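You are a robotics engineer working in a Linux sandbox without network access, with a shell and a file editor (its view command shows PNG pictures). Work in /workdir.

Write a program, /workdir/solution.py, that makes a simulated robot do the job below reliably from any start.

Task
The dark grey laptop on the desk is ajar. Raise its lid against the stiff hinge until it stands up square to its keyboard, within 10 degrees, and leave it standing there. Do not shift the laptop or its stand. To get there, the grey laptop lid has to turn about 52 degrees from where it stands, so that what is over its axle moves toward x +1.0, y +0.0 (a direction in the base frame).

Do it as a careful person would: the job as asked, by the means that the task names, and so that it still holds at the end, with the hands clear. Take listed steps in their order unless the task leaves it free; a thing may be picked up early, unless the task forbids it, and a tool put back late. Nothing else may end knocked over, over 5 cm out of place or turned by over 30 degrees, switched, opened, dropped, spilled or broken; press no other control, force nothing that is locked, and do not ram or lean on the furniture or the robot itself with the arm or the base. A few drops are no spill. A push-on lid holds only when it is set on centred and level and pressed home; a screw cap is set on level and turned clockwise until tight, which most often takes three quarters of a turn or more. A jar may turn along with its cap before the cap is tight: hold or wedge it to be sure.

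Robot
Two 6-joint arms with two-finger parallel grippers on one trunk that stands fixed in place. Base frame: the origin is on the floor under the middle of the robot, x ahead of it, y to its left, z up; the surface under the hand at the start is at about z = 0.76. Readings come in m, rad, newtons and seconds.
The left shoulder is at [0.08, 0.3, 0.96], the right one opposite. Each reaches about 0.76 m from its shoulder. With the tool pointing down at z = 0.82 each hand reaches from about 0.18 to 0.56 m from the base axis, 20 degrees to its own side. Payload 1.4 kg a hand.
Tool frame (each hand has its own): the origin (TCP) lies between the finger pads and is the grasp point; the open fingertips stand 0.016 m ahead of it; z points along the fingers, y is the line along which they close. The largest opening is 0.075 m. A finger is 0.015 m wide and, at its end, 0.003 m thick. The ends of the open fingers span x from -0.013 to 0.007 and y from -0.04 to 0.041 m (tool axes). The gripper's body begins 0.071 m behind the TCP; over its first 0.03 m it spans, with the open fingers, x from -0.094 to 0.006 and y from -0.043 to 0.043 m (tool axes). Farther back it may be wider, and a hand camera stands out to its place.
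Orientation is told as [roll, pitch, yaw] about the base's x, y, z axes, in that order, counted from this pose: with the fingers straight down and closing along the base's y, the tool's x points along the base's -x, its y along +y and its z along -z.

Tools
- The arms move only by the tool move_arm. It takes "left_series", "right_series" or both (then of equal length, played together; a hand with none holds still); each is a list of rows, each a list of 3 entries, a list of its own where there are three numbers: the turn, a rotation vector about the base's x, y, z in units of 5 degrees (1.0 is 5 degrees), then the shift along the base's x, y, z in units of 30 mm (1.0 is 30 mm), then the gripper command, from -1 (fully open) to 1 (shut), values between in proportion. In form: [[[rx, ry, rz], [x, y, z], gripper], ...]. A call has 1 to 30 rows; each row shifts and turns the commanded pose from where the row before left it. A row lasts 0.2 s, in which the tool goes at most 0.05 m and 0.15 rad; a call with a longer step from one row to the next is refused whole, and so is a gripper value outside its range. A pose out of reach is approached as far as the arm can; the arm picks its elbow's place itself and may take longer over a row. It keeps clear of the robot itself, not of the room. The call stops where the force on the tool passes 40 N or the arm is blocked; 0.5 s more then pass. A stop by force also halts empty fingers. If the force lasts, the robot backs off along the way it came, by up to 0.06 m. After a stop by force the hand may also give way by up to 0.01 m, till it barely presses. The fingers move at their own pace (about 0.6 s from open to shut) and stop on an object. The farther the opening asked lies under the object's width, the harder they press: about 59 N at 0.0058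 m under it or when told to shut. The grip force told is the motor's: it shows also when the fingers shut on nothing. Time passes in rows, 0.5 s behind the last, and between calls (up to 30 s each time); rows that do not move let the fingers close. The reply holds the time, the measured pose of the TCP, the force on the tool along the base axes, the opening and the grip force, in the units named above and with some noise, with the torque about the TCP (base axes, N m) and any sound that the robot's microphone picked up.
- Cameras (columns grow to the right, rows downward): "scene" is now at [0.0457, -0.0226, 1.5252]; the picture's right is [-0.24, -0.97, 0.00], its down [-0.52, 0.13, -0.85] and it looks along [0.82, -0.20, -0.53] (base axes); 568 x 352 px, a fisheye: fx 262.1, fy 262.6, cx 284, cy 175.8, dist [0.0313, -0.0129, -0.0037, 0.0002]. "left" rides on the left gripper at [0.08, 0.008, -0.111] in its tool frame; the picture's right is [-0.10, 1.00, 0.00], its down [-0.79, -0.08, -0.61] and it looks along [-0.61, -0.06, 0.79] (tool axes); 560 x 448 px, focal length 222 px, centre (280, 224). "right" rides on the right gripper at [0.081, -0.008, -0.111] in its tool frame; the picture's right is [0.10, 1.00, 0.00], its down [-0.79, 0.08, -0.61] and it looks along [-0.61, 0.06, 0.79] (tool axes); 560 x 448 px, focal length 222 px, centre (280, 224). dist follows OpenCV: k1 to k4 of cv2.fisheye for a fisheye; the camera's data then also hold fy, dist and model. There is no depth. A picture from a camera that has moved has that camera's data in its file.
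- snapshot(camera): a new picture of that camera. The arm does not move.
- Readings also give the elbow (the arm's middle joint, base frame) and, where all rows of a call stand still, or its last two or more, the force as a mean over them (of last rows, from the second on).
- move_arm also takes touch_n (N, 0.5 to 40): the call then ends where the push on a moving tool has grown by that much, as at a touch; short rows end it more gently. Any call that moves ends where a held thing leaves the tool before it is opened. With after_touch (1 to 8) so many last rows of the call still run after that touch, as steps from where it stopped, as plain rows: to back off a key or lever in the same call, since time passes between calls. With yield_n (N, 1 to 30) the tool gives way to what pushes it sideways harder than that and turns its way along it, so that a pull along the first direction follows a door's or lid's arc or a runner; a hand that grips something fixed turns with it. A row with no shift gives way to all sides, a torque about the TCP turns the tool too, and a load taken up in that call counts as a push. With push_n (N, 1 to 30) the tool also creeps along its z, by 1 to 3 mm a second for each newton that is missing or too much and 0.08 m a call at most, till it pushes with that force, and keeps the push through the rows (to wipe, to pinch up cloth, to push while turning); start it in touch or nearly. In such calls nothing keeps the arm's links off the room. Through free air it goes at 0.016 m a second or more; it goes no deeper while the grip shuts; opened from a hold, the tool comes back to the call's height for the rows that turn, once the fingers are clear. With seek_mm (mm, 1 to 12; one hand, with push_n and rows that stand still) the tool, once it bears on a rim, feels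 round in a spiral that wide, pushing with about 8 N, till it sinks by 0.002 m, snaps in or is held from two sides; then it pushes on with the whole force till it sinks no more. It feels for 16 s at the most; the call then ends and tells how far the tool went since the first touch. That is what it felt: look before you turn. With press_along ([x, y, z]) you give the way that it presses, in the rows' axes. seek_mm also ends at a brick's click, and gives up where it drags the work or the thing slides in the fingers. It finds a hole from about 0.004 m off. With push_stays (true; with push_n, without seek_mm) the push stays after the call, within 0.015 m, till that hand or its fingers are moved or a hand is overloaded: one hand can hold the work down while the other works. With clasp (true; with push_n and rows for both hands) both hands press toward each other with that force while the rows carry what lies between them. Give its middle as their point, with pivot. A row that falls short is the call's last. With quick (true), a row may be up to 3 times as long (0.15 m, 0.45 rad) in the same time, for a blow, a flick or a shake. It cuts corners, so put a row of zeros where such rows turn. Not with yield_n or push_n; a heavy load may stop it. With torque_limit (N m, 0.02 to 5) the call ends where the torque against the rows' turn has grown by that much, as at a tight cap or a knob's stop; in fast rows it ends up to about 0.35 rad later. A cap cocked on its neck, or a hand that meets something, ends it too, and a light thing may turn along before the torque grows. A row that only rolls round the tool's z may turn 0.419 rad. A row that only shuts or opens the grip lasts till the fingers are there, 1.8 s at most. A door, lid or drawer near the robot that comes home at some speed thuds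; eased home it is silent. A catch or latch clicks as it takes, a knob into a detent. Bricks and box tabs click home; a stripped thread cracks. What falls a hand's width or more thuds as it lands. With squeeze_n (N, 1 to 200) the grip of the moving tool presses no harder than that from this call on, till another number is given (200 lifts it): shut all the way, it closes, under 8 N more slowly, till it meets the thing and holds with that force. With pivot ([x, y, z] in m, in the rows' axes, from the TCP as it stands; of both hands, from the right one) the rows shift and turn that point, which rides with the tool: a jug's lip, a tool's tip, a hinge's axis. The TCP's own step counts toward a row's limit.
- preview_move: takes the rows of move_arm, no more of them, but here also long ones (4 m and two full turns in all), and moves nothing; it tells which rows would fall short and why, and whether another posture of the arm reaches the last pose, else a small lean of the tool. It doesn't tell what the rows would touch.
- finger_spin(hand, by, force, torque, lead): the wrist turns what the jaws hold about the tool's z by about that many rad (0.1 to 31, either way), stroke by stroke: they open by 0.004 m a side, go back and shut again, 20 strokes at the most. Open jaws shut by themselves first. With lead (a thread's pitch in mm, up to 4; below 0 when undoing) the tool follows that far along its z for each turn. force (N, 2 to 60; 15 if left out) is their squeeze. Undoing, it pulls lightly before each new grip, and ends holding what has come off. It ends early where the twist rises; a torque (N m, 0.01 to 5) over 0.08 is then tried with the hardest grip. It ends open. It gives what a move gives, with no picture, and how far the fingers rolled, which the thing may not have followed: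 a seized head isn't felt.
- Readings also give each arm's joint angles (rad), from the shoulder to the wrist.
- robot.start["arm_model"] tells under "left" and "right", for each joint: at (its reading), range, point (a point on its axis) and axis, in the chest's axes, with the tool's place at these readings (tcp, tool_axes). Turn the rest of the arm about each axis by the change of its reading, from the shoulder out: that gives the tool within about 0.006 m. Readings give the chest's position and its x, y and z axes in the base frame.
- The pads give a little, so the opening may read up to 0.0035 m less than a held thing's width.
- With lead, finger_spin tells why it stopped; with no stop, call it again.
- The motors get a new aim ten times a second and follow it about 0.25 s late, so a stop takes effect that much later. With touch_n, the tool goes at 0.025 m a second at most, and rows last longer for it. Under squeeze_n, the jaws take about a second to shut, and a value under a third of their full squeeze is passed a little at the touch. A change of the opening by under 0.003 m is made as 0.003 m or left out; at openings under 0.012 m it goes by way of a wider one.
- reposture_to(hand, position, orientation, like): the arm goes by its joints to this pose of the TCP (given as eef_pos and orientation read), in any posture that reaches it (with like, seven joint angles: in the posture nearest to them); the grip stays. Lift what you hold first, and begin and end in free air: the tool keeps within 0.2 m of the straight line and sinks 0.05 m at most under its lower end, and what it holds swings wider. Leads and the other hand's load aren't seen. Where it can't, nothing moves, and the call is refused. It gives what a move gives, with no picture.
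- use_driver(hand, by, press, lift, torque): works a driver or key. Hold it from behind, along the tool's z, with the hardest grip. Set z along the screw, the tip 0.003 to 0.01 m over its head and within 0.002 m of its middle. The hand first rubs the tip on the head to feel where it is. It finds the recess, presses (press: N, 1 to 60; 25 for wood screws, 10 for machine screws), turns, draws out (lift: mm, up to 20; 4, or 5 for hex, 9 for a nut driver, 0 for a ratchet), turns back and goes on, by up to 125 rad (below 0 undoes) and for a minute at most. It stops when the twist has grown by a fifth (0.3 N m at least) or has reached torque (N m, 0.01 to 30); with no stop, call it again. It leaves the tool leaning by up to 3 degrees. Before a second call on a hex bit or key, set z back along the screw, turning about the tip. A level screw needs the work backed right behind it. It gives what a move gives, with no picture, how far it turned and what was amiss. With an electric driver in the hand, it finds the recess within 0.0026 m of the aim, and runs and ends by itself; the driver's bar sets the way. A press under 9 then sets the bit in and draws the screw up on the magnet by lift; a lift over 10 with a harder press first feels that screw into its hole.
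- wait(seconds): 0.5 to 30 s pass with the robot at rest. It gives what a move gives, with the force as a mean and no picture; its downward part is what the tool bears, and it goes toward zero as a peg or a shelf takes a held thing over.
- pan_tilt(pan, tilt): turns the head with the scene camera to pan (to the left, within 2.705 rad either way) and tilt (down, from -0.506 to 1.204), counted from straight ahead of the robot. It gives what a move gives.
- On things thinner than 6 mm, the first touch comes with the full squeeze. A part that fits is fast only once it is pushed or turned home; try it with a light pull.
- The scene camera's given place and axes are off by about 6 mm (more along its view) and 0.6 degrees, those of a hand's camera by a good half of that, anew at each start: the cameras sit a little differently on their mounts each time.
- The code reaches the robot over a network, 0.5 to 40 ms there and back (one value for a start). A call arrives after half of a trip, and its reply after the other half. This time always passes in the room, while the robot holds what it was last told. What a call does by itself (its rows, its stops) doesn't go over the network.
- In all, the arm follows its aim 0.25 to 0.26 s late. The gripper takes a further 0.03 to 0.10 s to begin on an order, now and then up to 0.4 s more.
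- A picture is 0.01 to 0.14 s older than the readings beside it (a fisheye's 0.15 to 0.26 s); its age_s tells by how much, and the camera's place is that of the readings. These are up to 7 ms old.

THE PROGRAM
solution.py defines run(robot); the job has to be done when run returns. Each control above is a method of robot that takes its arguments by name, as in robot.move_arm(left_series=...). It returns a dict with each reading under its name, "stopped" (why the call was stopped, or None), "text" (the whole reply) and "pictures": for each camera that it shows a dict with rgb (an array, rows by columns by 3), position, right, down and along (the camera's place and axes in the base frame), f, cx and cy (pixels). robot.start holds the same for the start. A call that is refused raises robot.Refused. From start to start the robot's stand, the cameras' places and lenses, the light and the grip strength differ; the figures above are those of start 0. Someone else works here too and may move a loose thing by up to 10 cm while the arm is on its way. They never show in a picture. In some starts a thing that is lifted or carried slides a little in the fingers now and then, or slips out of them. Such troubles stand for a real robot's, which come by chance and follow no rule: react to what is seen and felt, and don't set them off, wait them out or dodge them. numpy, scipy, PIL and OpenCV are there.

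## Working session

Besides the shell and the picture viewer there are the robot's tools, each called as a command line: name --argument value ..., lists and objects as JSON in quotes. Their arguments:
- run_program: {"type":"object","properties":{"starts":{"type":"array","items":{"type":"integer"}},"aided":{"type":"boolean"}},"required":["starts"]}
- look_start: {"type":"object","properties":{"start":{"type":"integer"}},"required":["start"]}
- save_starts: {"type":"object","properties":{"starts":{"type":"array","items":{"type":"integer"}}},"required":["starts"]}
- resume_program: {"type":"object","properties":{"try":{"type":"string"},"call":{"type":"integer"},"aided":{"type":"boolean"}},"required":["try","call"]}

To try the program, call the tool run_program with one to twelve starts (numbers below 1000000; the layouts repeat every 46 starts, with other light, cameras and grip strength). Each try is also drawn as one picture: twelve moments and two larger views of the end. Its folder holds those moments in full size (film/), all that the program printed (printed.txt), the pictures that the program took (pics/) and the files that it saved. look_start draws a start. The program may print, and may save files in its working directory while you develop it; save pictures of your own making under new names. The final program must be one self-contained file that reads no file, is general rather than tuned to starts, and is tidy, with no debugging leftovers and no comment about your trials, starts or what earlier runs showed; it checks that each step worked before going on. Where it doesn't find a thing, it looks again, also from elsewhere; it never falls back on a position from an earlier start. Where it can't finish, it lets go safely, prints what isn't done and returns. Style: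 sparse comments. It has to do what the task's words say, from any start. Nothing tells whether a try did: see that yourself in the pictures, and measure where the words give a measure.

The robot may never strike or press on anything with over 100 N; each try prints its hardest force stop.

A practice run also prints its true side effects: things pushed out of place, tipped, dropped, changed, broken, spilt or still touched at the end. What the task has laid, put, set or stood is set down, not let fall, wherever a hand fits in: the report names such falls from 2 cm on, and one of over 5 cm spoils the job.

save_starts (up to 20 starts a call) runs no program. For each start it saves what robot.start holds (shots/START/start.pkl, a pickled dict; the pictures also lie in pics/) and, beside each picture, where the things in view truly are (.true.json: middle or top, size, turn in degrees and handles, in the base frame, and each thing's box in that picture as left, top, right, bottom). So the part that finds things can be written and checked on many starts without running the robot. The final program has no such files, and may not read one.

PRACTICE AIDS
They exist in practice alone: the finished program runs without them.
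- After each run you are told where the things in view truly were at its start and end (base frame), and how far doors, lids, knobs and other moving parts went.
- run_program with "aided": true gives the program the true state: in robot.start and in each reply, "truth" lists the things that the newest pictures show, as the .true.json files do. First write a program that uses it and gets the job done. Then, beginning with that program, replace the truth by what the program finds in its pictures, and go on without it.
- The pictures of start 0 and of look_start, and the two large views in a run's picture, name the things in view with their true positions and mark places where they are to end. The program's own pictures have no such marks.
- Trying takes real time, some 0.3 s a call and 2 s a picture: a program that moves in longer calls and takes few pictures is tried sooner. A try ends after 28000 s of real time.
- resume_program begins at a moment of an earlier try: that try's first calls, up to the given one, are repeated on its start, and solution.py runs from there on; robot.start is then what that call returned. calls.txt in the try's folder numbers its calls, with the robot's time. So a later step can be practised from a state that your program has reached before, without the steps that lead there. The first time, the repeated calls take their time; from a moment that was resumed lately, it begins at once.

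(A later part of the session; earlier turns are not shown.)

View /workdir/pics/a.png

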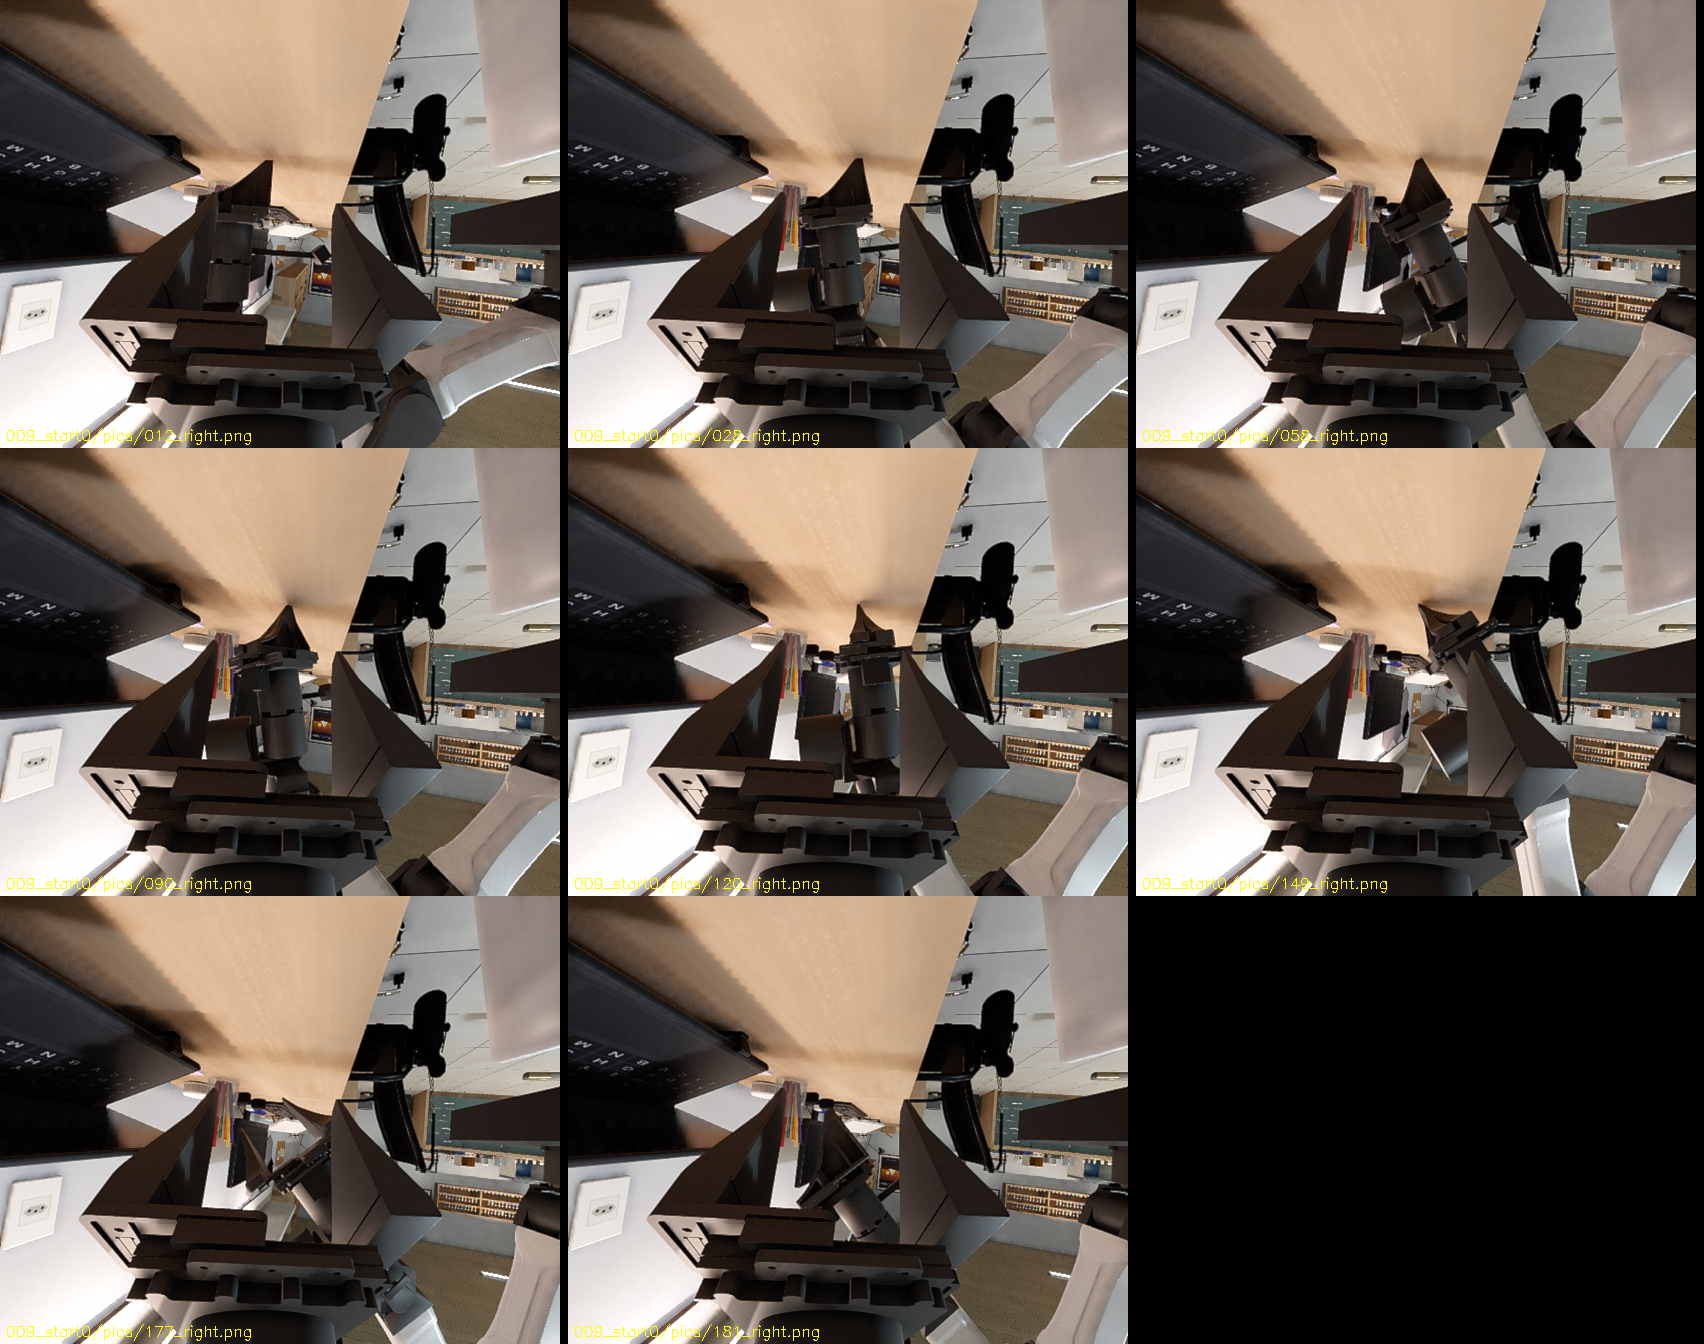

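```bash
cd /workdir; ls; ls dev; cat dev/vis.py
```

```text
dev
pics
runs
shots
solution.py
start0
ana.py
base.py
ctl.py
exp1.py
exp2.py
ident.py
kin.py
mont.py
shim.py
tvis.py
vis.py
from dataclasses import dataclass, replace
from itertools import product

import cv2
import numpy as np
from scipy.ndimage import map_coordinates
from scipy.optimize import least_squares
from scipy.spatial.transform import Rotation as Rot

DEG = np.pi / 180
UP = np.array([0.0, 0.0, 1.0])

# The laptop's shape, as (along, across, normal) extents measured from the middle of its hinge.
BASE_BOX = np.array([[-0.0285, 0.1965], [-0.1775, 0.1775], [-0.018, -0.004]])
LID_BOX = np.array([[0.0, 0.1965], [-0.1775, 0.1775], [0.0, 0.006]])
DESK_Z = 0.76
HINGE_HEIGHT = 0.11
STAND_SLOPE = 23 * DEG
GOAL = 90 * DEG
AJAR = GOAL - 52 * DEG


@dataclass
class Laptop:
    """Middle of the hinge, heading, slope of the keyboard and opening of the lid."""
    x: float
    y: float
    z: float
    yaw: float
    slope: float
    opening: float

    @property
    def hinge(self):
        return np.array([self.x, self.y, self.z])

    def vector(self):
        return np.array([self.x, self.y, self.z, self.yaw, self.slope, self.opening])

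    def axes(self, opening):
        """Rows: away from the hinge, to the left, and the way a leaf at this opening rises."""
        c, s = np.cos(opening - self.slope), np.sin(opening - self.slope)
        return Rot.from_euler("z", self.yaw).apply([[-c, 0, s], [0, 1, 0], [s, 0, c]])

    def point(self, opening, along, across, normal=0.0):
        return self.hinge + np.array([along, across, normal]) @ self.axes(opening)

    def boxes(self):
        return [(self.axes(0.0), BASE_BOX), (self.axes(self.opening), LID_BOX)]


def project(pic, points):
    axes = np.array([pic["right"], pic["down"], pic["along"]])
    x, y, z = np.moveaxis((points - np.asarray(pic["position"])) @ axes.T, -1, 0)
    r = np.maximum(np.hypot(x, y), 1e-9)
    t = np.arctan2(r, z)
    if pic.get("model") == "fisheye":
        scale = t * np.polyval([*pic["dist"][::-1], 1.0], t * t) / r
    else:
        scale = 1 / np.maximum(z, 1e-3)
    return np.stack([pic["cx"] + pic["f"] * scale * x,
                     pic["cy"] + pic.get("fy", pic["f"]) * scale * y], -1)


def sample(image, pixels, outside=np.nan):
    return map_coordinates(image, [pixels[..., 1] - 0.5, pixels[..., 0] - 0.5], order=1, cval=outside)


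def brightness(pic):
    value = np.asarray(pic["rgb"], np.float32).mean(2)
    return value / np.percentile(value, 75)


def outline(laptop, pic, spacing):
    """Silhouette samples: box index, place in the box's axes, and outward normal in the picture."""
    boxes = laptop.boxes()
    hulls = [cv2.convexHull(project(pic, laptop.hinge + np.array(list(product(*box))) @ axes)
                            .astype(np.float32)) for axes, box in boxes]
    found = []
    for b, (axes, box) in enumerate(boxes):
        eye = axes @ (pic["position"] - laptop.hinge)
        faces_eye = np.stack([eye < box[:, 0], eye > box[:, 1]], 1)
        middle = project(pic, laptop.hinge + box.mean(1) @ axes)
        for run, i, j in product((0, 1), repeat=3):
            if faces_eye[1 - run, i] == faces_eye[2, j]:
                continue
            steps = np.arange(box[run, 0] + 0.008, box[run, 1] - 0.006, spacing)
            local = np.zeros((len(steps), 3))
            local[:, run], local[:, 1 - run], local[:, 2] = steps, box[1 - run, i], box[2, j]
            world = laptop.hinge + local @ axes
            pixels = project(pic, world)
            normals = (project(pic, world + 1e-3 * axes[run]) - pixels)[:, ::-1] * [1, -1]
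            normals /= np.linalg.norm(normals, axis=1, keepdims=True)
            normals *= np.sign(((pixels - middle) * normals).sum(1, keepdims=True))
            found += [(b, p, n) for p, px, n in zip(local, pixels, normals)
                      if cv2.pointPolygonTest(hulls[1 - b], tuple(px + 2 * n), True) < -1.5]
    return tuple(np.array(column) for column in zip(*found))


def place(laptop, index, local):
    axes = np.array([axes for axes, _ in laptop.boxes()])
    return laptop.hinge + np.einsum("ni,nij->nj", local, axes[index])


def search(pic, hidden):
    """The place on the desk where the laptop's shape best matches a dark patch on a light ground."""
    light = np.clip((cv2.GaussianBlur(brightness(pic), (0, 0), 1.0) - 0.4) / 0.25, 0, 1)
    light[hidden > 0] = 0.5
    shifts = np.array(list(product(np.arange(-0.2, 0.2, 0.015), np.arange(-0.45, 0.45, 0.015), [0.0])))
    best = (-np.inf, None)
    for yaw, opening in product(np.arange(-24, 25, 8) * DEG, AJAR + np.array([-15, 0, 15]) * DEG):
        guess = Laptop(0.8, 0.0, DESK_Z + HINGE_HEIGHT, yaw, STAND_SLOPE, opening)
        index, local, normals = outline(guess, pic, 0.025)
        pixels = project(pic, place(guess, index, local) + shifts[:, None])
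        inner = (pixels + pixels.mean(1, keepdims=True)) / 2
        score = (sample(light, pixels + 4 * normals, 0.5) - sample(light, pixels - 4 * normals, 0.5)
                 - sample(light, inner, 0.5)).mean(1)
        k = score.argmax()
        if score[k] > best[0]:
            best = (score[k], replace(guess, x=guess.x + shifts[k, 0], y=guess.y + shifts[k, 1]))
    return best[1]


def find_edges(value, hidden, pixels, normals, reach):
    """Distance along each normal to the strongest dark-to-light step, and whether there is one."""
    offsets = np.arange(-reach, reach + 0.01, 0.25)
    line = pixels[:, None] + offsets[:, None] * normals[:, None]
    inside, outside = sample(value, line - normals[:, None]), sample(value, line + normals[:, None])
    rise = np.nan_to_num(outside - inside) * (inside < 0.6)
    peak = rise.argmax(1)
    strength = rise.max(1)
    weight = np.maximum(rise - 0.6 * strength[:, None], 0) * (np.abs(offsets - offsets[peak, None]) < 1.6)
    distance = (weight * offsets).sum(1) / np.maximum(weight.sum(1), 1e-9)
    visible = sample(hidden, pixels, 1.0) < 0.5
    return distance, visible & (strength > 0.08) & (np.abs(offsets[peak]) < reach), visible


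def refine(pic, hidden, guess, spread):
    """Fit the silhouette to the picture's edges. Returns the laptop and the share of matched outline."""
    value = brightness(pic)
    laptop = guess
    for reach in (7, 5, 3, 3):
        index, local, normals = outline(laptop, pic, 0.005)
        pixels = project(pic, place(laptop, index, local))
        distance, good, visible = find_edges(value, hidden, pixels, normals, reach)
        if good.sum() < 40:
            return guess, 0.0

        def misfit(v):
            moved = project(pic, place(Laptop(*v), index, local)) - pixels
            return ((moved * normals).sum(1) - distance)[good]

        def residuals(v):
            e = misfit(v)
            return np.r_[np.sign(e) * np.sqrt(np.log1p((e / 0.6) ** 2)), 3 * (v - guess.vector()) / spread]

        laptop = Laptop(*least_squares(residuals, laptop.vector(), x_scale=spread).x)
    return laptop, (np.abs(misfit(laptop.vector())) < 1.2).sum() / visible.sum()
```

```bash
cd /workdir; cat dev/ctl.py; cat dev/shim.py; cat dev/ana.py
```

```text
# Joint springs (N m/rad) and dry friction (N m), shoulder to wrist.
STIFFNESS = np.array([80.0, 80.0, 80.0, 10.0, 10.0, 10.0])
FRICTION = np.array([0.3, 0.8, 0.6, 0.1, 0.05, 0.05])
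OPEN, SHUT = -1.0, 1.0
DROOP = 0.014
HOLD_FORCE = 16.0
MAX_LIFT_FORCE = 18.0
ARC_STEP = 0.011


class Trouble(Exception):
    pass


class Arm:
    def __init__(self, robot, hand):
        self.robot, self.hand, self.reading = robot, hand, robot.start
        self.side = 1 if hand == "left" else -1
        model, chest = robot.start["arm_model"][hand], np.array(robot.start["chest position"])
        self.used = np.linalg.norm(model["axis"], axis=1) > 0.5
        self.joint_axes = np.array(model["axis"])[self.used]
        self.joint_points = np.array(model["point"])[self.used] + chest
        self.limits = np.array(model["range"])[self.used]
        self.home = np.array(model["at"])[self.used]
        self.home_tcp = np.array(model["tcp"]) + chest
        self.home_turn = Rot.from_matrix(np.transpose(model["tool_axes"]))
        self.aim = self.home.copy()
        self.grip = OPEN
        self.tip = np.zeros(3)

    @property
    def joints(self):
        return np.array(self.reading[self.hand + "_joint angles"])[self.used]

    def chain(self, q):
        turn, shift, axes, points = Rot.identity(), np.zeros(3), [], []
        for axis, point, angle in zip(self.joint_axes, self.joint_points, q - self.home):
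            axes.append(turn.apply(axis))
            points.append(turn.apply(point) + shift)
            turn = turn * Rot.from_rotvec(axis * angle)
            shift = points[-1] - turn.apply(point)
        return turn.apply(self.home_tcp) + shift, turn * self.home_turn, np.array(axes), np.array(points)

    def pose(self, q):
        tcp, turn, _, _ = self.chain(q)
        return tcp + turn.apply(self.tip), turn

    def jacobian(self, q):
        tcp, turn, axes, points = self.chain(q)
        return np.hstack([np.cross(axes, tcp + turn.apply(self.tip) - points), axes]).T

    def solve(self, tip, turn, near):
        def error(q):
            at, facing = self.pose(q)
            return np.r_[at - tip, 0.03 * (facing * turn.inv()).as_rotvec()]
        low, high = self.limits.T + [[0.03], [-0.03]]
        low[2] = 0.6
        q = least_squares(error, np.clip(near, low, high), bounds=(low, high)).x
        if np.linalg.norm(error(q)) > 0.01:
            raise Trouble(f"the {self.hand} hand cannot reach far enough")
        return q

    def follow(self, path):
        rows = []
        tcp, turn = self.chain(self.aim)[:2]
        for q in path:
            next_tcp, next_turn = self.chain(q)[:2]
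            shift, spin = next_tcp - tcp, (next_turn * turn.inv()).as_rotvec()
            n = 1 + int(max(np.linalg.norm(shift) / 0.04, np.linalg.norm(spin) / 0.14))
            rows += [[(spin / n / (5 * DEG)).tolist(), (shift / n / 0.03).tolist(), self.grip]] * n
            tcp, turn = next_tcp, next_turn
        for first in range(0, len(rows), 30):
            self.reading = self.robot.move_arm(**{self.hand + "_series": rows[first:first + 30]})
            if self.reading["stopped"]:
                self.aim = self.joints
                raise Trouble(f"the {self.hand} arm was stopped: {self.reading['stopped']}")
        self.aim = path[-1]

    def move(self, tip, turn, pace=0.02):
        at, facing = self.pose(self.aim)
        spin = (turn * facing.inv()).as_rotvec()
        n = 1 + int(max(np.linalg.norm(tip - at) / pace, np.linalg.norm(spin) / 0.12))
        path = [self.aim]
        for s in np.arange(1, n + 1) / n:
            path.append(self.solve(at + s * (tip - at), Rot.from_rotvec(s * spin) * facing, path[-1]))
        self.follow(path[1:])

    def push(self, q, force, rows, torque=0.0):
        goal = q + (self.jacobian(q)[:3].T @ force + torque) / STIFFNESS
        self.follow(np.linspace(self.aim, goal, rows + 1)[1:])

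    def pressure(self, way):
        bend = self.jacobian(self.joints)[:3].T @ way / STIFFNESS
        return (self.aim - self.joints) @ (STIFFNESS * bend) / (bend @ (STIFFNESS * bend))

    def touch(self, way, travel):
        start = self.pose(self.joints)[0]
        for _ in range(12):
            before = self.pose(self.joints)[0]
            self.push(self.joints, 3.0 * way, 4)
            after = self.pose(self.joints)[0]
            if np.linalg.norm(after - before) < 0.003:
                return True
            if (after - start) @ way > travel:
                break
        return False


def facing(yaw, pitch, roll):
    return Rot.from_euler("ZYZ", [yaw, 90 * DEG + pitch, roll])


def arm_mask(pic, arms):
    mask = np.zeros(pic["rgb"].shape[:2], np.float32)
    for arm in arms:
        tcp, turn, _, points = arm.chain(arm.joints)
        balls = [(p, 0.055) for a, b in zip(points[1:], points[2:]) for p in np.linspace(a, b, 8)]
        balls += [(tcp + turn.apply(p), r) for p, r in
                  (([0, 0, 0], 0.055), ([-0.04, 0, -0.08], 0.08), ([0.08, 0, -0.11], 0.045))]
        for centre, radius in balls:
            size = 1.1 * pic["f"] * radius / np.linalg.norm(centre - pic["position"])
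            cv2.circle(mask, tuple(project(pic, centre).round().astype(int).tolist()), round(size), 1.0, -1)
    return mask


def run(robot):
    left, right = Arm(robot, "left"), Arm(robot, "right")
    robot.pan_tilt(pan=0.0, tilt=0.72)
    robot.wait(seconds=0.5)
    pic = robot.snapshot(camera="scene")["pictures"]["scene"]
    hidden = arm_mask(pic, [left, right])
    seen, match = refine(pic, hidden, search(pic, hidden), np.array([.1, .1, .1, .5, 1 * DEG, 30 * DEG]))
    print(seen, match)
    laptop = replace(seen, z=DESK_Z + HINGE_HEIGHT)
    lifter, holder = (left, right) if laptop.y > 0 else (right, left)
    roll = holder.side * 90 * DEG
    holder.tip, holder.grip = np.array([0, 0, 0.016]), SHUT
    lifter.tip = np.array([0, lifter.side * 0.0375, 0.016])

    def look(opening):
        pic = robot.snapshot(camera="scene")["pictures"]["scene"]
        fit, match = refine(pic, arm_mask(pic, [left, right]), replace(seen, opening=opening), np.array([.02, .02, .001, .1, .1 * DEG, 30 * DEG]))
        print("look", (fit.vector() - seen.vector()).round(4), fit.opening / DEG, match)
        return fit.opening

    hold_turn = facing(laptop.yaw - holder.side * 33 * DEG, 24 * DEG, roll)
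    hold_at = laptop.point(0.0, 0.155, holder.side * 0.10) + (DROOP + 0.015) * UP
    lift_turn = lambda opening: facing(laptop.yaw - lifter.side * 15 * DEG, -(3 * DEG + 0.15 * (opening - AJAR)), roll)
    radius = 0.163
    across = lifter.side * 0.025
    lift_at = laptop.point(laptop.opening, radius, across) + (DROOP - 0.025) * UP
    back = -hold_turn.apply([0, 0, 1])
    for arm in (holder, lifter):
        at, turn = arm.pose(arm.aim)
        arm.move(at + 0.08 * UP, turn)
    holder.move(hold_at + 0.13 * back + 0.04 * UP, hold_turn)
    lifter.move(lift_at + [-0.12, lifter.side * 0.04, 0.02], lift_turn(laptop.opening))
    look(laptop.opening)
    robot.snapshot(camera=holder.hand); robot.snapshot(camera=lifter.hand)
    holder.move(hold_at + 0.07 * back * [1, 1, 0], hold_turn)
    holder.move(hold_at, hold_turn, 0.012)
    print("touch", holder.touch(-UP, 0.05))
    holder.push(holder.joints, -HOLD_FORCE * UP, 8)
    lifter.move(lift_at + [-0.07, 0, 0], lift_turn(laptop.opening))
    lifter.move(lift_at, lift_turn(laptop.opening), 0.012)
    robot.snapshot(camera=holder.hand); robot.snapshot(camera=lifter.hand)
    print("touch", lifter.touch(laptop.axes(laptop.opening)[2], 0.05))
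    robot.snapshot(camera=lifter.hand)
    tip = lifter.pose(lifter.joints)[0]
    hinge = tip - radius * laptop.axes(laptop.opening)[0]
    print("hinge", hinge)

    def polar():
        a, b, c = laptop.axes(0.0) @ (lifter.pose(lifter.joints)[0] - hinge)
        return np.hypot(a, c), np.arctan2(c, a)

    def swing(goal, stride):
        for _ in range(60):
            r, angle = polar()
            if angle > goal - 1 * DEG:
                return stride
            q = lifter.joints
            on_arc = lambda a: lifter.solve(hinge + r * laptop.axes(a)[0], lift_turn(a), q)
            rate = (on_arc(angle + 0.02) - on_arc(angle)) / (0.02 * r)
            friction = FRICTION * np.tanh(3 * rate)
            force = (STIFFNESS * (lifter.aim - q) - friction) @ rate
            print(f"   r {r:.4f} angle {angle/DEG:.1f} force {force:.1f} stride {stride:.4f}", rate.round(1), (STIFFNESS * (lifter.aim - q)).round(2))
            force += 1.2 * (1 - stride / ARC_STEP)
            if force > MAX_LIFT_FORCE:
                raise Trouble("stuck")
            to = min(angle + stride / r, goal)
            lifter.push(on_arc(to), force * laptop.axes(to)[2], 2, friction)
            stride = np.clip((polar()[1] - angle) * r, 0, ARC_STEP)

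    stride = swing(GOAL - 10 * DEG, 0.0)
    opening = look(polar()[1])
    swing(polar()[1] + GOAL - opening, stride)
    look(GOAL)
    robot.snapshot(camera=holder.hand); robot.snapshot(camera=lifter.hand)
    lifter.push(lifter.joints, -1.0 * laptop.axes(GOAL)[2], 4)
    at, turn = lifter.pose(lifter.aim)
    lifter.move(at - 0.03 * laptop.axes(GOAL)[2], turn, 0.01)
    lifter.move(np.array([0.5, lifter.side * 0.28, 1.0]), turn)
    holder.push(holder.joints, 2 * UP, 8)
    holder.move(hold_at + 0.13 * back + 0.04 * UP, hold_turn)
    holder.move(np.array([0.5, holder.side * 0.28, 1.0]), hold_turn)
    look(GOAL)


import pickle as _pickle
np.set_printoptions(precision=4, suppress=True, linewidth=200)
_run = run
class _Spy:
    def __init__(s, robot): s._r = robot; s.log = []
    def __getattr__(s, n):
        f = getattr(s._r, n)
        if n not in ("move_arm", "snapshot", "wait", "pan_tilt"): return f
        def g(**k):
            r = f(**k)
            s.log.append((n, k, r))
            if n == "move_arm":
                h = "left" if "left_series" in k else "right"
                T = {t["name"]: t for t in r.get("truth", [])}
                l = T.get("grey laptop lid"); b = T.get("grey laptop")
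                print(f"[{len(s.log)}]", h[0], r["clock"], r[h + "_eef_pos"], r[h + "_wrist_force"], r["stopped"] or "",
                      (l["now"], l["pivot"], l["axis"][0]) if l else "", (b["centre"], b["tilt"]) if b else "")
            return r
        return g
def run(robot):
    spy = _Spy(robot)
    try: _run(spy)
    finally: _pickle.dump((robot.start, spy.log), open("log.pkl", "wb"))
import sys,pickle,types,runpy,numpy as np
d=sys.argv[1]
M=types.SimpleNamespace(**runpy.run_path(d+'/solution.py'))
S,L=pickle.load(open(d+'/log.pkl','rb'))
np.set_printoptions(precision=3,suppress=True,linewidth=220)
for i,(n,k,r) in enumerate(L):
    if n!='move_arm': continue
    T={t['name']:t for t in r.get('truth',[])}; l=T.get('grey laptop lid')
    print(i+1,r['clock'],*[f"{h[0]} {np.array(r[h+'_eef_pos'])} {np.array(r[h+'_wrist_force'])} q{np.array(r[h+'_joint angles'])[[1,3,4,5]]}" for h in ('left','right')],(l['now'],l['pivot'],l['axis'][0]) if l else '')
```

look_start --start 1

```text
clock: 0.0
left_eef_pos: [0.3987, 0.3004, 0.8859]
left_orientation: [-0.007, -0.007, -0.002]
left_wrist_force: [-0.1, 1.2, 0.7]
left_ft_torque: [0.03, -0.02, 0.0]
left_grip_width: 0.0751
left_gripper_force: 0.0
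left_joint angles: [-0.003, 0.464, 0.0, 1.625, 1.045, 1.564, -0.005]
left_elbow: [0.198, 0.3, 1.1962]
right_eef_pos: [0.399, -0.301, 0.8851]
right_orientation: [0.007, -0.009, 0.0]
right_wrist_force: [-0.5, 0.2, -0.5]
right_ft_torque: [0.04, 0.03, 0.04]
right_grip_width: 0.0751
right_gripper_force: 0.0
right_joint angles: [-0.005, 0.466, 0.0, 1.628, 1.038, 1.564, -0.005]
right_elbow: [0.1989, -0.301, 1.1957]
chest position: [0.0001, -0.0, 0.96]
chest axes: [[1.0, 0.0, 0.0], [0.0, 1.0, 0.0], [0.0, 0.0, 1.0]]
head pan, tilt: [0.311, 0.649]
pictures: runs/010_start1/pics/000_scene.png, runs/010_start1/pics/000_right.png, runs/010_start1/pics/000_left.png
```

View /workdir/runs/010_start1/pics/000_scene.png

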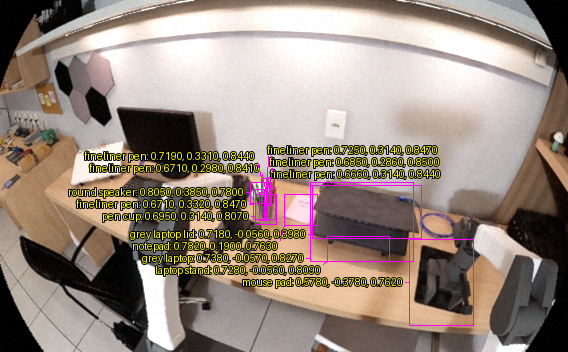

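```bash
cd /workdir; ls runs; ls runs/007*; ls runs/007*/pics; cat runs/007*/printed.txt | cut -c1-230
```

```text
002_start1
005_start1
006_start1
007_start1
008_start1
009_start0
010_start1
calls.txt
film
film.png
log.pkl
pics
printed.txt
solution.py
000_left.json
000_left.png
000_right.json
000_right.png
000_scene.json
000_scene.png
003_scene.json
003_scene.png
009_scene.json
009_scene.png
010_left.json
010_left.png
011_right.json
011_right.png
021_left.json
021_left.png
022_right.json
022_right.png
026_right.json
026_right.png
044_scene.json
044_scene.png
Laptop(x=np.float64(0.8317296314376724), y=np.float64(-0.0628613153804784), z=np.float64(0.8626481246318105), yaw=np.float64(-0.03484685628328974), slope=np.float64(0.39672094356227566), opening=np.float64(0.6647468482327948)) 0.8
[4] l 4.0 [0.3978, 0.3017, 0.9595] [-3.2, 0.1, -2.6]  (38.0, [0.811, -0.059, 0.87], 0.03) ([0.738, -0.057, 0.827], 23)
[5] r 5.4 [0.3966, -0.3025, 0.9592] [-3.7, 1.1, -3.4]  (38.0, [0.811, -0.059, 0.87], 0.03) ([0.738, -0.057, 0.827], 23)
[6] l 10.1 [0.5786, 0.1177, 0.9369] [-6.2, 1.1, 1.1]  (38.0, [0.811, -0.059, 0.87], 0.03) ([0.738, -0.057, 0.827], 23)
[7] r 14.1 [0.5349, -0.127, 0.9596] [-3.2, -1.8, 2.9]  (38.0, [0.811, -0.059, 0.87], 0.03) ([0.738, -0.057, 0.827], 23)
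look [-0.0002  0.0003  0.0001  0.0005 -0.      0.0028] 38.244931080555226 0.8806818181818182
[11] l 16.1 [0.6252, 0.0906, 0.8467] [-3.3, 1.7, 3.4]  (38.0, [0.811, -0.059, 0.87], 0.03) ([0.738, -0.057, 0.827], 23)
[12] l 17.9 [0.6816, 0.0529, 0.852] [-9.8, 4.0, 3.7]  (38.0, [0.811, -0.059, 0.87], 0.03) ([0.738, -0.057, 0.827], 23)
[13] l 19.3 [0.677, 0.0549, 0.8384] [-1.1, 0.2, 2.0]  (38.0, [0.81, -0.059, 0.87], 0.04) ([0.738, -0.057, 0.827], 23)
[14] l 20.6 [0.6766, 0.0548, 0.8379] [1.8, -0.7, 3.4]  (37.9, [0.81, -0.059, 0.87], 0.04) ([0.738, -0.057, 0.827], 23)
touch True
[15] l 22.8 [0.6718, 0.055, 0.8256] [2.3, -1.4, 14.8]  (37.9, [0.81, -0.059, 0.87], 0.04) ([0.738, -0.056, 0.827], 23)
[16] r 24.1 [0.5856, -0.0895, 0.945] [-4.8, -1.7, 3.5]  (37.8, [0.81, -0.059, 0.87], 0.04) ([0.738, -0.056, 0.827], 23)
[17] r 25.9 [0.6534, -0.0864, 0.9463] [-10.6, -2.4, 3.3]  (37.8, [0.811, -0.058, 0.87], 0.03) ([0.739, -0.056, 0.827], 23)
[20] r 27.3 [0.654, -0.0878, 0.9544] [-2.5, -0.5, -2.3]  (37.8, [0.812, -0.058, 0.87], 0.03) ([0.739, -0.056, 0.827], 23)
[21] r 28.6 [0.6539, -0.0881, 0.9593] [-0.8, 0.4, -1.5]  (37.8, [0.812, -0.058, 0.87], 0.02) ([0.739, -0.056, 0.827], 23)
[22] r 30.0 [0.6539, -0.0883, 0.9599] [0.2, -0.3, -3.2]  (37.8, [0.812, -0.058, 0.87], 0.02) ([0.739, -0.056, 0.827], 23)
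touch True
hinge [ 0.8301 -0.0881  0.8806]
   r 0.1630 angle 38.1 force 0.9 stride 0.0000 [-0.2 -1.4 -1.2  1.7 -0.2 -0. ] [-0.19 -1.85 -1.38 -0.76  0.1   0.12]
[24] r 31.0 [0.6556, -0.0871, 0.9611] [-0.6, 0.1, -5.1]  (37.8, [0.812, -0.058, 0.87], 0.02) ([0.739, -0.056, 0.827], 23)
   r 0.1634 angle 38.6 force 2.5 stride 0.0016 [-0.2 -1.4 -1.3  1.7 -0.2 -0. ] [-0.56 -2.17 -1.7  -0.38 -0.11 -0.1 ]
[25] r 31.9 [0.6556, -0.0876, 0.9621] [-2.9, 0.9, -5.6]  (37.8, [0.812, -0.058, 0.87], 0.02) ([0.739, -0.056, 0.827], 23)
   r 0.1628 angle 38.6 force 4.8 stride 0.0000 [-0.2 -1.4 -1.3  1.7 -0.2 -0. ] [-0.54 -3.5  -2.53 -0.7  -0.07  0.  ]
[26] r 32.9 [0.6558, -0.0877, 0.9634] [-6.1, 0.0, -4.7]  (37.8, [0.812, -0.058, 0.87], 0.02) ([0.739, -0.056, 0.827], 23)
   r 0.1627 angle 39.0 force 6.8 stride 0.0012 [-0.2 -1.3 -1.3  1.7 -0.2 -0. ] [-0.7  -4.61 -3.75 -1.33 -0.05  0.1 ]
[27] r 33.8 [0.6562, -0.0883, 0.965] [-6.9, -0.9, -10.7]  (37.9, [0.812, -0.058, 0.87], 0.02) ([0.739, -0.056, 0.827], 23)
   r 0.1635 angle 39.9 force 9.2 stride 0.0024 [-0.2 -1.3 -1.4  1.8 -0.2 -0. ] [-0.89 -5.68 -4.93 -1.76  0.03  0.17]
[28] r 34.8 [0.6564, -0.0887, 0.967] [-5.6, -0.4, -12.9]  (37.9, [0.812, -0.058, 0.87], 0.02) ([0.74, -0.056, 0.827], 23)
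   r 0.1635 angle 40.6 force 11.7 stride 0.0022 [-0.2 -1.2 -1.5  1.8 -0.2 -0. ] [-1.12 -7.3  -5.9  -2.28  0.08  0.29]
[29] r 35.8 [0.6567, -0.0888, 0.9689] [-6.8, -1.2, -16.0]  (38.0, [0.812, -0.058, 0.87], 0.02) ([0.74, -0.056, 0.827], 23)
   r 0.1635 angle 41.6 force 14.6 stride 0.0026 [-0.2 -1.1 -1.6  1.8 -0.2 -0. ] [-1.22 -8.88 -7.21 -2.87  0.19  0.41]
[30] r 36.7 [0.662, -0.09, 0.9886] [4.1, 2.7, -18.4]  (46.5, [0.814, -0.057, 0.87], 0.01) ([0.741, -0.056, 0.827], 23)
   r 0.1652 angle 48.8 force 12.9 stride 0.0110 [-0.3 -0.5 -2.4  2.1 -0.3 -0. ] [ -1.48 -10.25  -6.62  -3.4    0.22   0.5 ]
[31] r 37.7 [0.6703, -0.091, 0.9909] [-2.4, 1.2, -16.5]  (47.9, [0.818, -0.055, 0.87], -0.01) ([0.745, -0.056, 0.827], 23)
   r 0.1597 angle 50.5 force 13.6 stride 0.0050 [-0.3 -0.3 -2.7  2.1 -0.3 -0. ] [-1.8  -9.12 -6.74 -2.84  0.32  0.33]
[32] r 38.6 [0.6741, -0.0915, 1.0012] [-4.3, 2.1, -12.3]  (53.1, [0.818, -0.055, 0.87], -0.01) ([0.745, -0.056, 0.827], 23)
   r 0.1607 angle 54.6 force 14.6 stride 0.0110 [-0.3  0.  -3.1  2.2 -0.3 -0. ] [-1.86 -8.22 -7.42 -3.11  0.37  0.39]
[33] r 39.6 [0.682, -0.0922, 1.0135] [-8.3, 1.0, -12.0]  (59.7, [0.818, -0.055, 0.87], -0.01) ([0.745, -0.056, 0.827], 23)
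   r 0.1611 angle 60.0 force 14.8 stride 0.0110 [-0.4  0.5 -3.7  2.3 -0.4  0. ] [-2.1  -7.3  -7.47 -3.02  0.55  0.34]
[34] r 40.5 [0.6928, -0.0992, 1.0325] [-4.7, 2.2, -10.9]  (65.1, [0.831, -0.048, 0.871], -0.09) ([0.759, -0.055, 0.827], 23)
   r 0.1642 angle 67.8 force 13.2 stride 0.0110 [-0.4  1.3 -4.6  2.4 -0.4  0. ] [-1.88 -5.85 -6.7  -2.77  0.56  0.31]
[35] r 41.5 [0.7074, -0.1013, 1.0397] [-12.7, -0.6, -7.1]  (68.6, [0.839, -0.046, 0.871], -0.13) ([0.768, -0.055, 0.828], 23)
   r 0.1605 angle 73.3 force 11.3 stride 0.0110 [-0.4  1.9 -5.3  2.5 -0.4  0. ] [-1.77 -4.43 -5.62 -2.32  0.54  0.23]
[36] r 42.4 [0.7219, -0.1024, 1.041] [-19.8, -2.1, -3.8]  (69.1, [0.852, -0.042, 0.871], -0.17) ([0.781, -0.054, 0.828], 23)
   r 0.1525 angle 77.8 force 9.0 stride 0.0110 [-0.4  2.4 -6.   2.7 -0.4  0. ] [-1.53 -3.28 -4.52 -1.86  0.48  0.17]
[37] r 43.4 [0.7304, -0.1018, 1.0408] [-14.0, -1.5, -3.2]  (69.3, [0.861, -0.039, 0.871], -0.19) ([0.79, -0.052, 0.828], 23)
look [ 0.0168  0.0143  0.      0.1858 -0.      0.6186] 73.53068291879497 0.8373983739837398
   r 0.1476 angle 80.8 force 12.8 stride 0.0079 [-0.4  2.8 -6.5  2.8 -0.4  0.1] [-1.28 -1.83 -4.2  -1.27  0.33  0.17]
[39] r 44.4 [0.7423, -0.1036, 1.0428] [-20.1, -1.9, -5.0]  (69.6, [0.872, -0.035, 0.871], -0.21) ([0.801, -0.051, 0.828], 23)
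   r 0.1438 angle 85.6 force 15.7 stride 0.0110 [-0.4  3.4 -7.5  3.  -0.4  0.1] [-2.28 -3.06 -5.02 -1.47  0.59  0.22]
[40] r 45.4 [0.7566, -0.1042, 1.0504] [-8.9, 2.0, -6.2]  (73.8, [0.877, -0.034, 0.871], -0.22) ([0.807, -0.05, 0.828], 23)
   r 0.1452 angle 92.4 force 22.5 stride 0.0110 [-0.4  4.4 -9.   3.6 -0.4  0.1] [-3.04 -2.05 -4.98 -1.38  0.86  0.18]
Traceback (most recent call last):
  File "solution.py", line 391, in run
    try: _run(spy)
         ~~~~^^^^^
  File "solution.py", line 357, in run
    swing(polar()[1] + GOAL - opening, stride)
    ~~~~~^^^^^^^^^^^^^^^^^^^^^^^^^^^^^^^^^^^^^
  File "solution.py", line 350, in swing
    raise Trouble("stuck")
<run_path>.Trouble: stuck
```

```bash
cd /workdir; cat dev/mont.py; cat dev/tvis.py; P=runs/007_start1/pics; python3 dev/mont.py /tmp/m.png 3 $P/010_left.png $P/011_right.png $P/009_scene.png $P/021_left.png $P/022_right.png $P/044_scene.png
```

```text
import sys,cv2,numpy as np
out=sys.argv[1]; n=int(sys.argv[2]); fs=sys.argv[3:]
ims=[]
for f in fs:
    im=cv2.imread(f); c=np.zeros((448,568,3),np.uint8); im=im[:448,:568]; c[:im.shape[0],:im.shape[1]]=im
    cv2.putText(c,'/'.join(f.split('/')[-3:]),(5,440),0,0.5,(0,255,255),1); ims.append(c)
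while len(ims)%n: ims.append(ims[0]*0)
cv2.imwrite(out,np.vstack([np.hstack(ims[i:i+n]) for i in range(0,len(ims),n)]))
import sys,pickle,json,time
sys.path.insert(0,'/workdir/dev')
from vis import *
np.set_printoptions(precision=1,suppress=True,linewidth=200)
def draw(pic,L,hidden=None,z=5):
    i,l,n=outline(L,pic,0.01); px=project(pic,place(L,i,l)); c=px.mean(0).astype(int)
    im=np.ascontiguousarray(pic['rgb'][:,:,::-1]).copy()
    if hidden is not None: im[hidden>0,1]=np.minimum(im[hidden>0,1].astype(int)+40,255)
    im=cv2.copyMakeBorder(im,100,100,100,100,0)
    o=c-[80,60]; im=cv2.resize(im[o[1]+100:o[1]+220,o[0]+100:o[0]+260],None,fx=z,fy=z,interpolation=cv2.INTER_CUBIC)
    for p in px: cv2.circle(im,tuple(((p-o)*z).round().astype(int).tolist()),1,(0,255,0),-1)
    return im
if __name__=='__main__':
  E=[];ims=[]
  for s in range(60):
    pic=pickle.load(open(f'/workdir/shots/{s}/start.pkl','rb'))['pictures']['scene']
    T=[x for x in json.load(open(f'/workdir/shots/{s}/pics/000_scene.true.json'))['things'] if x['name']=='grey laptop lid'][0]
    hid=np.zeros(pic['rgb'].shape[:2],np.float32)
    t=time.time(); g=search(pic,hid); t1=time.time()
    L,q=refine(pic,hid,g,np.array([.1,.1,float(sys.argv[1]),.5,float(sys.argv[2])*DEG,30*DEG]))
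    tv=np.r_[T['pivot'],-1.8*DEG,23*DEG,38*DEG]; sc=np.array([1e3]*3+[1/DEG]*3)
    e=(L.vector()-tv)*sc; E.append(e)
    if len(sys.argv)>3: print(s,(g.vector()-tv)*sc,e,round(q,2),round(t1-t,2),round(time.time()-t1,2))
    if s<6: ims.append(draw(pic,L,z=4))
  print(np.mean(E,0),np.std(E,0),np.abs(E).max(0))
  cv2.imwrite('/workdir/pics/a.png',np.vstack([np.hstack(ims[:3]),np.hstack(ims[3:6])]))
```

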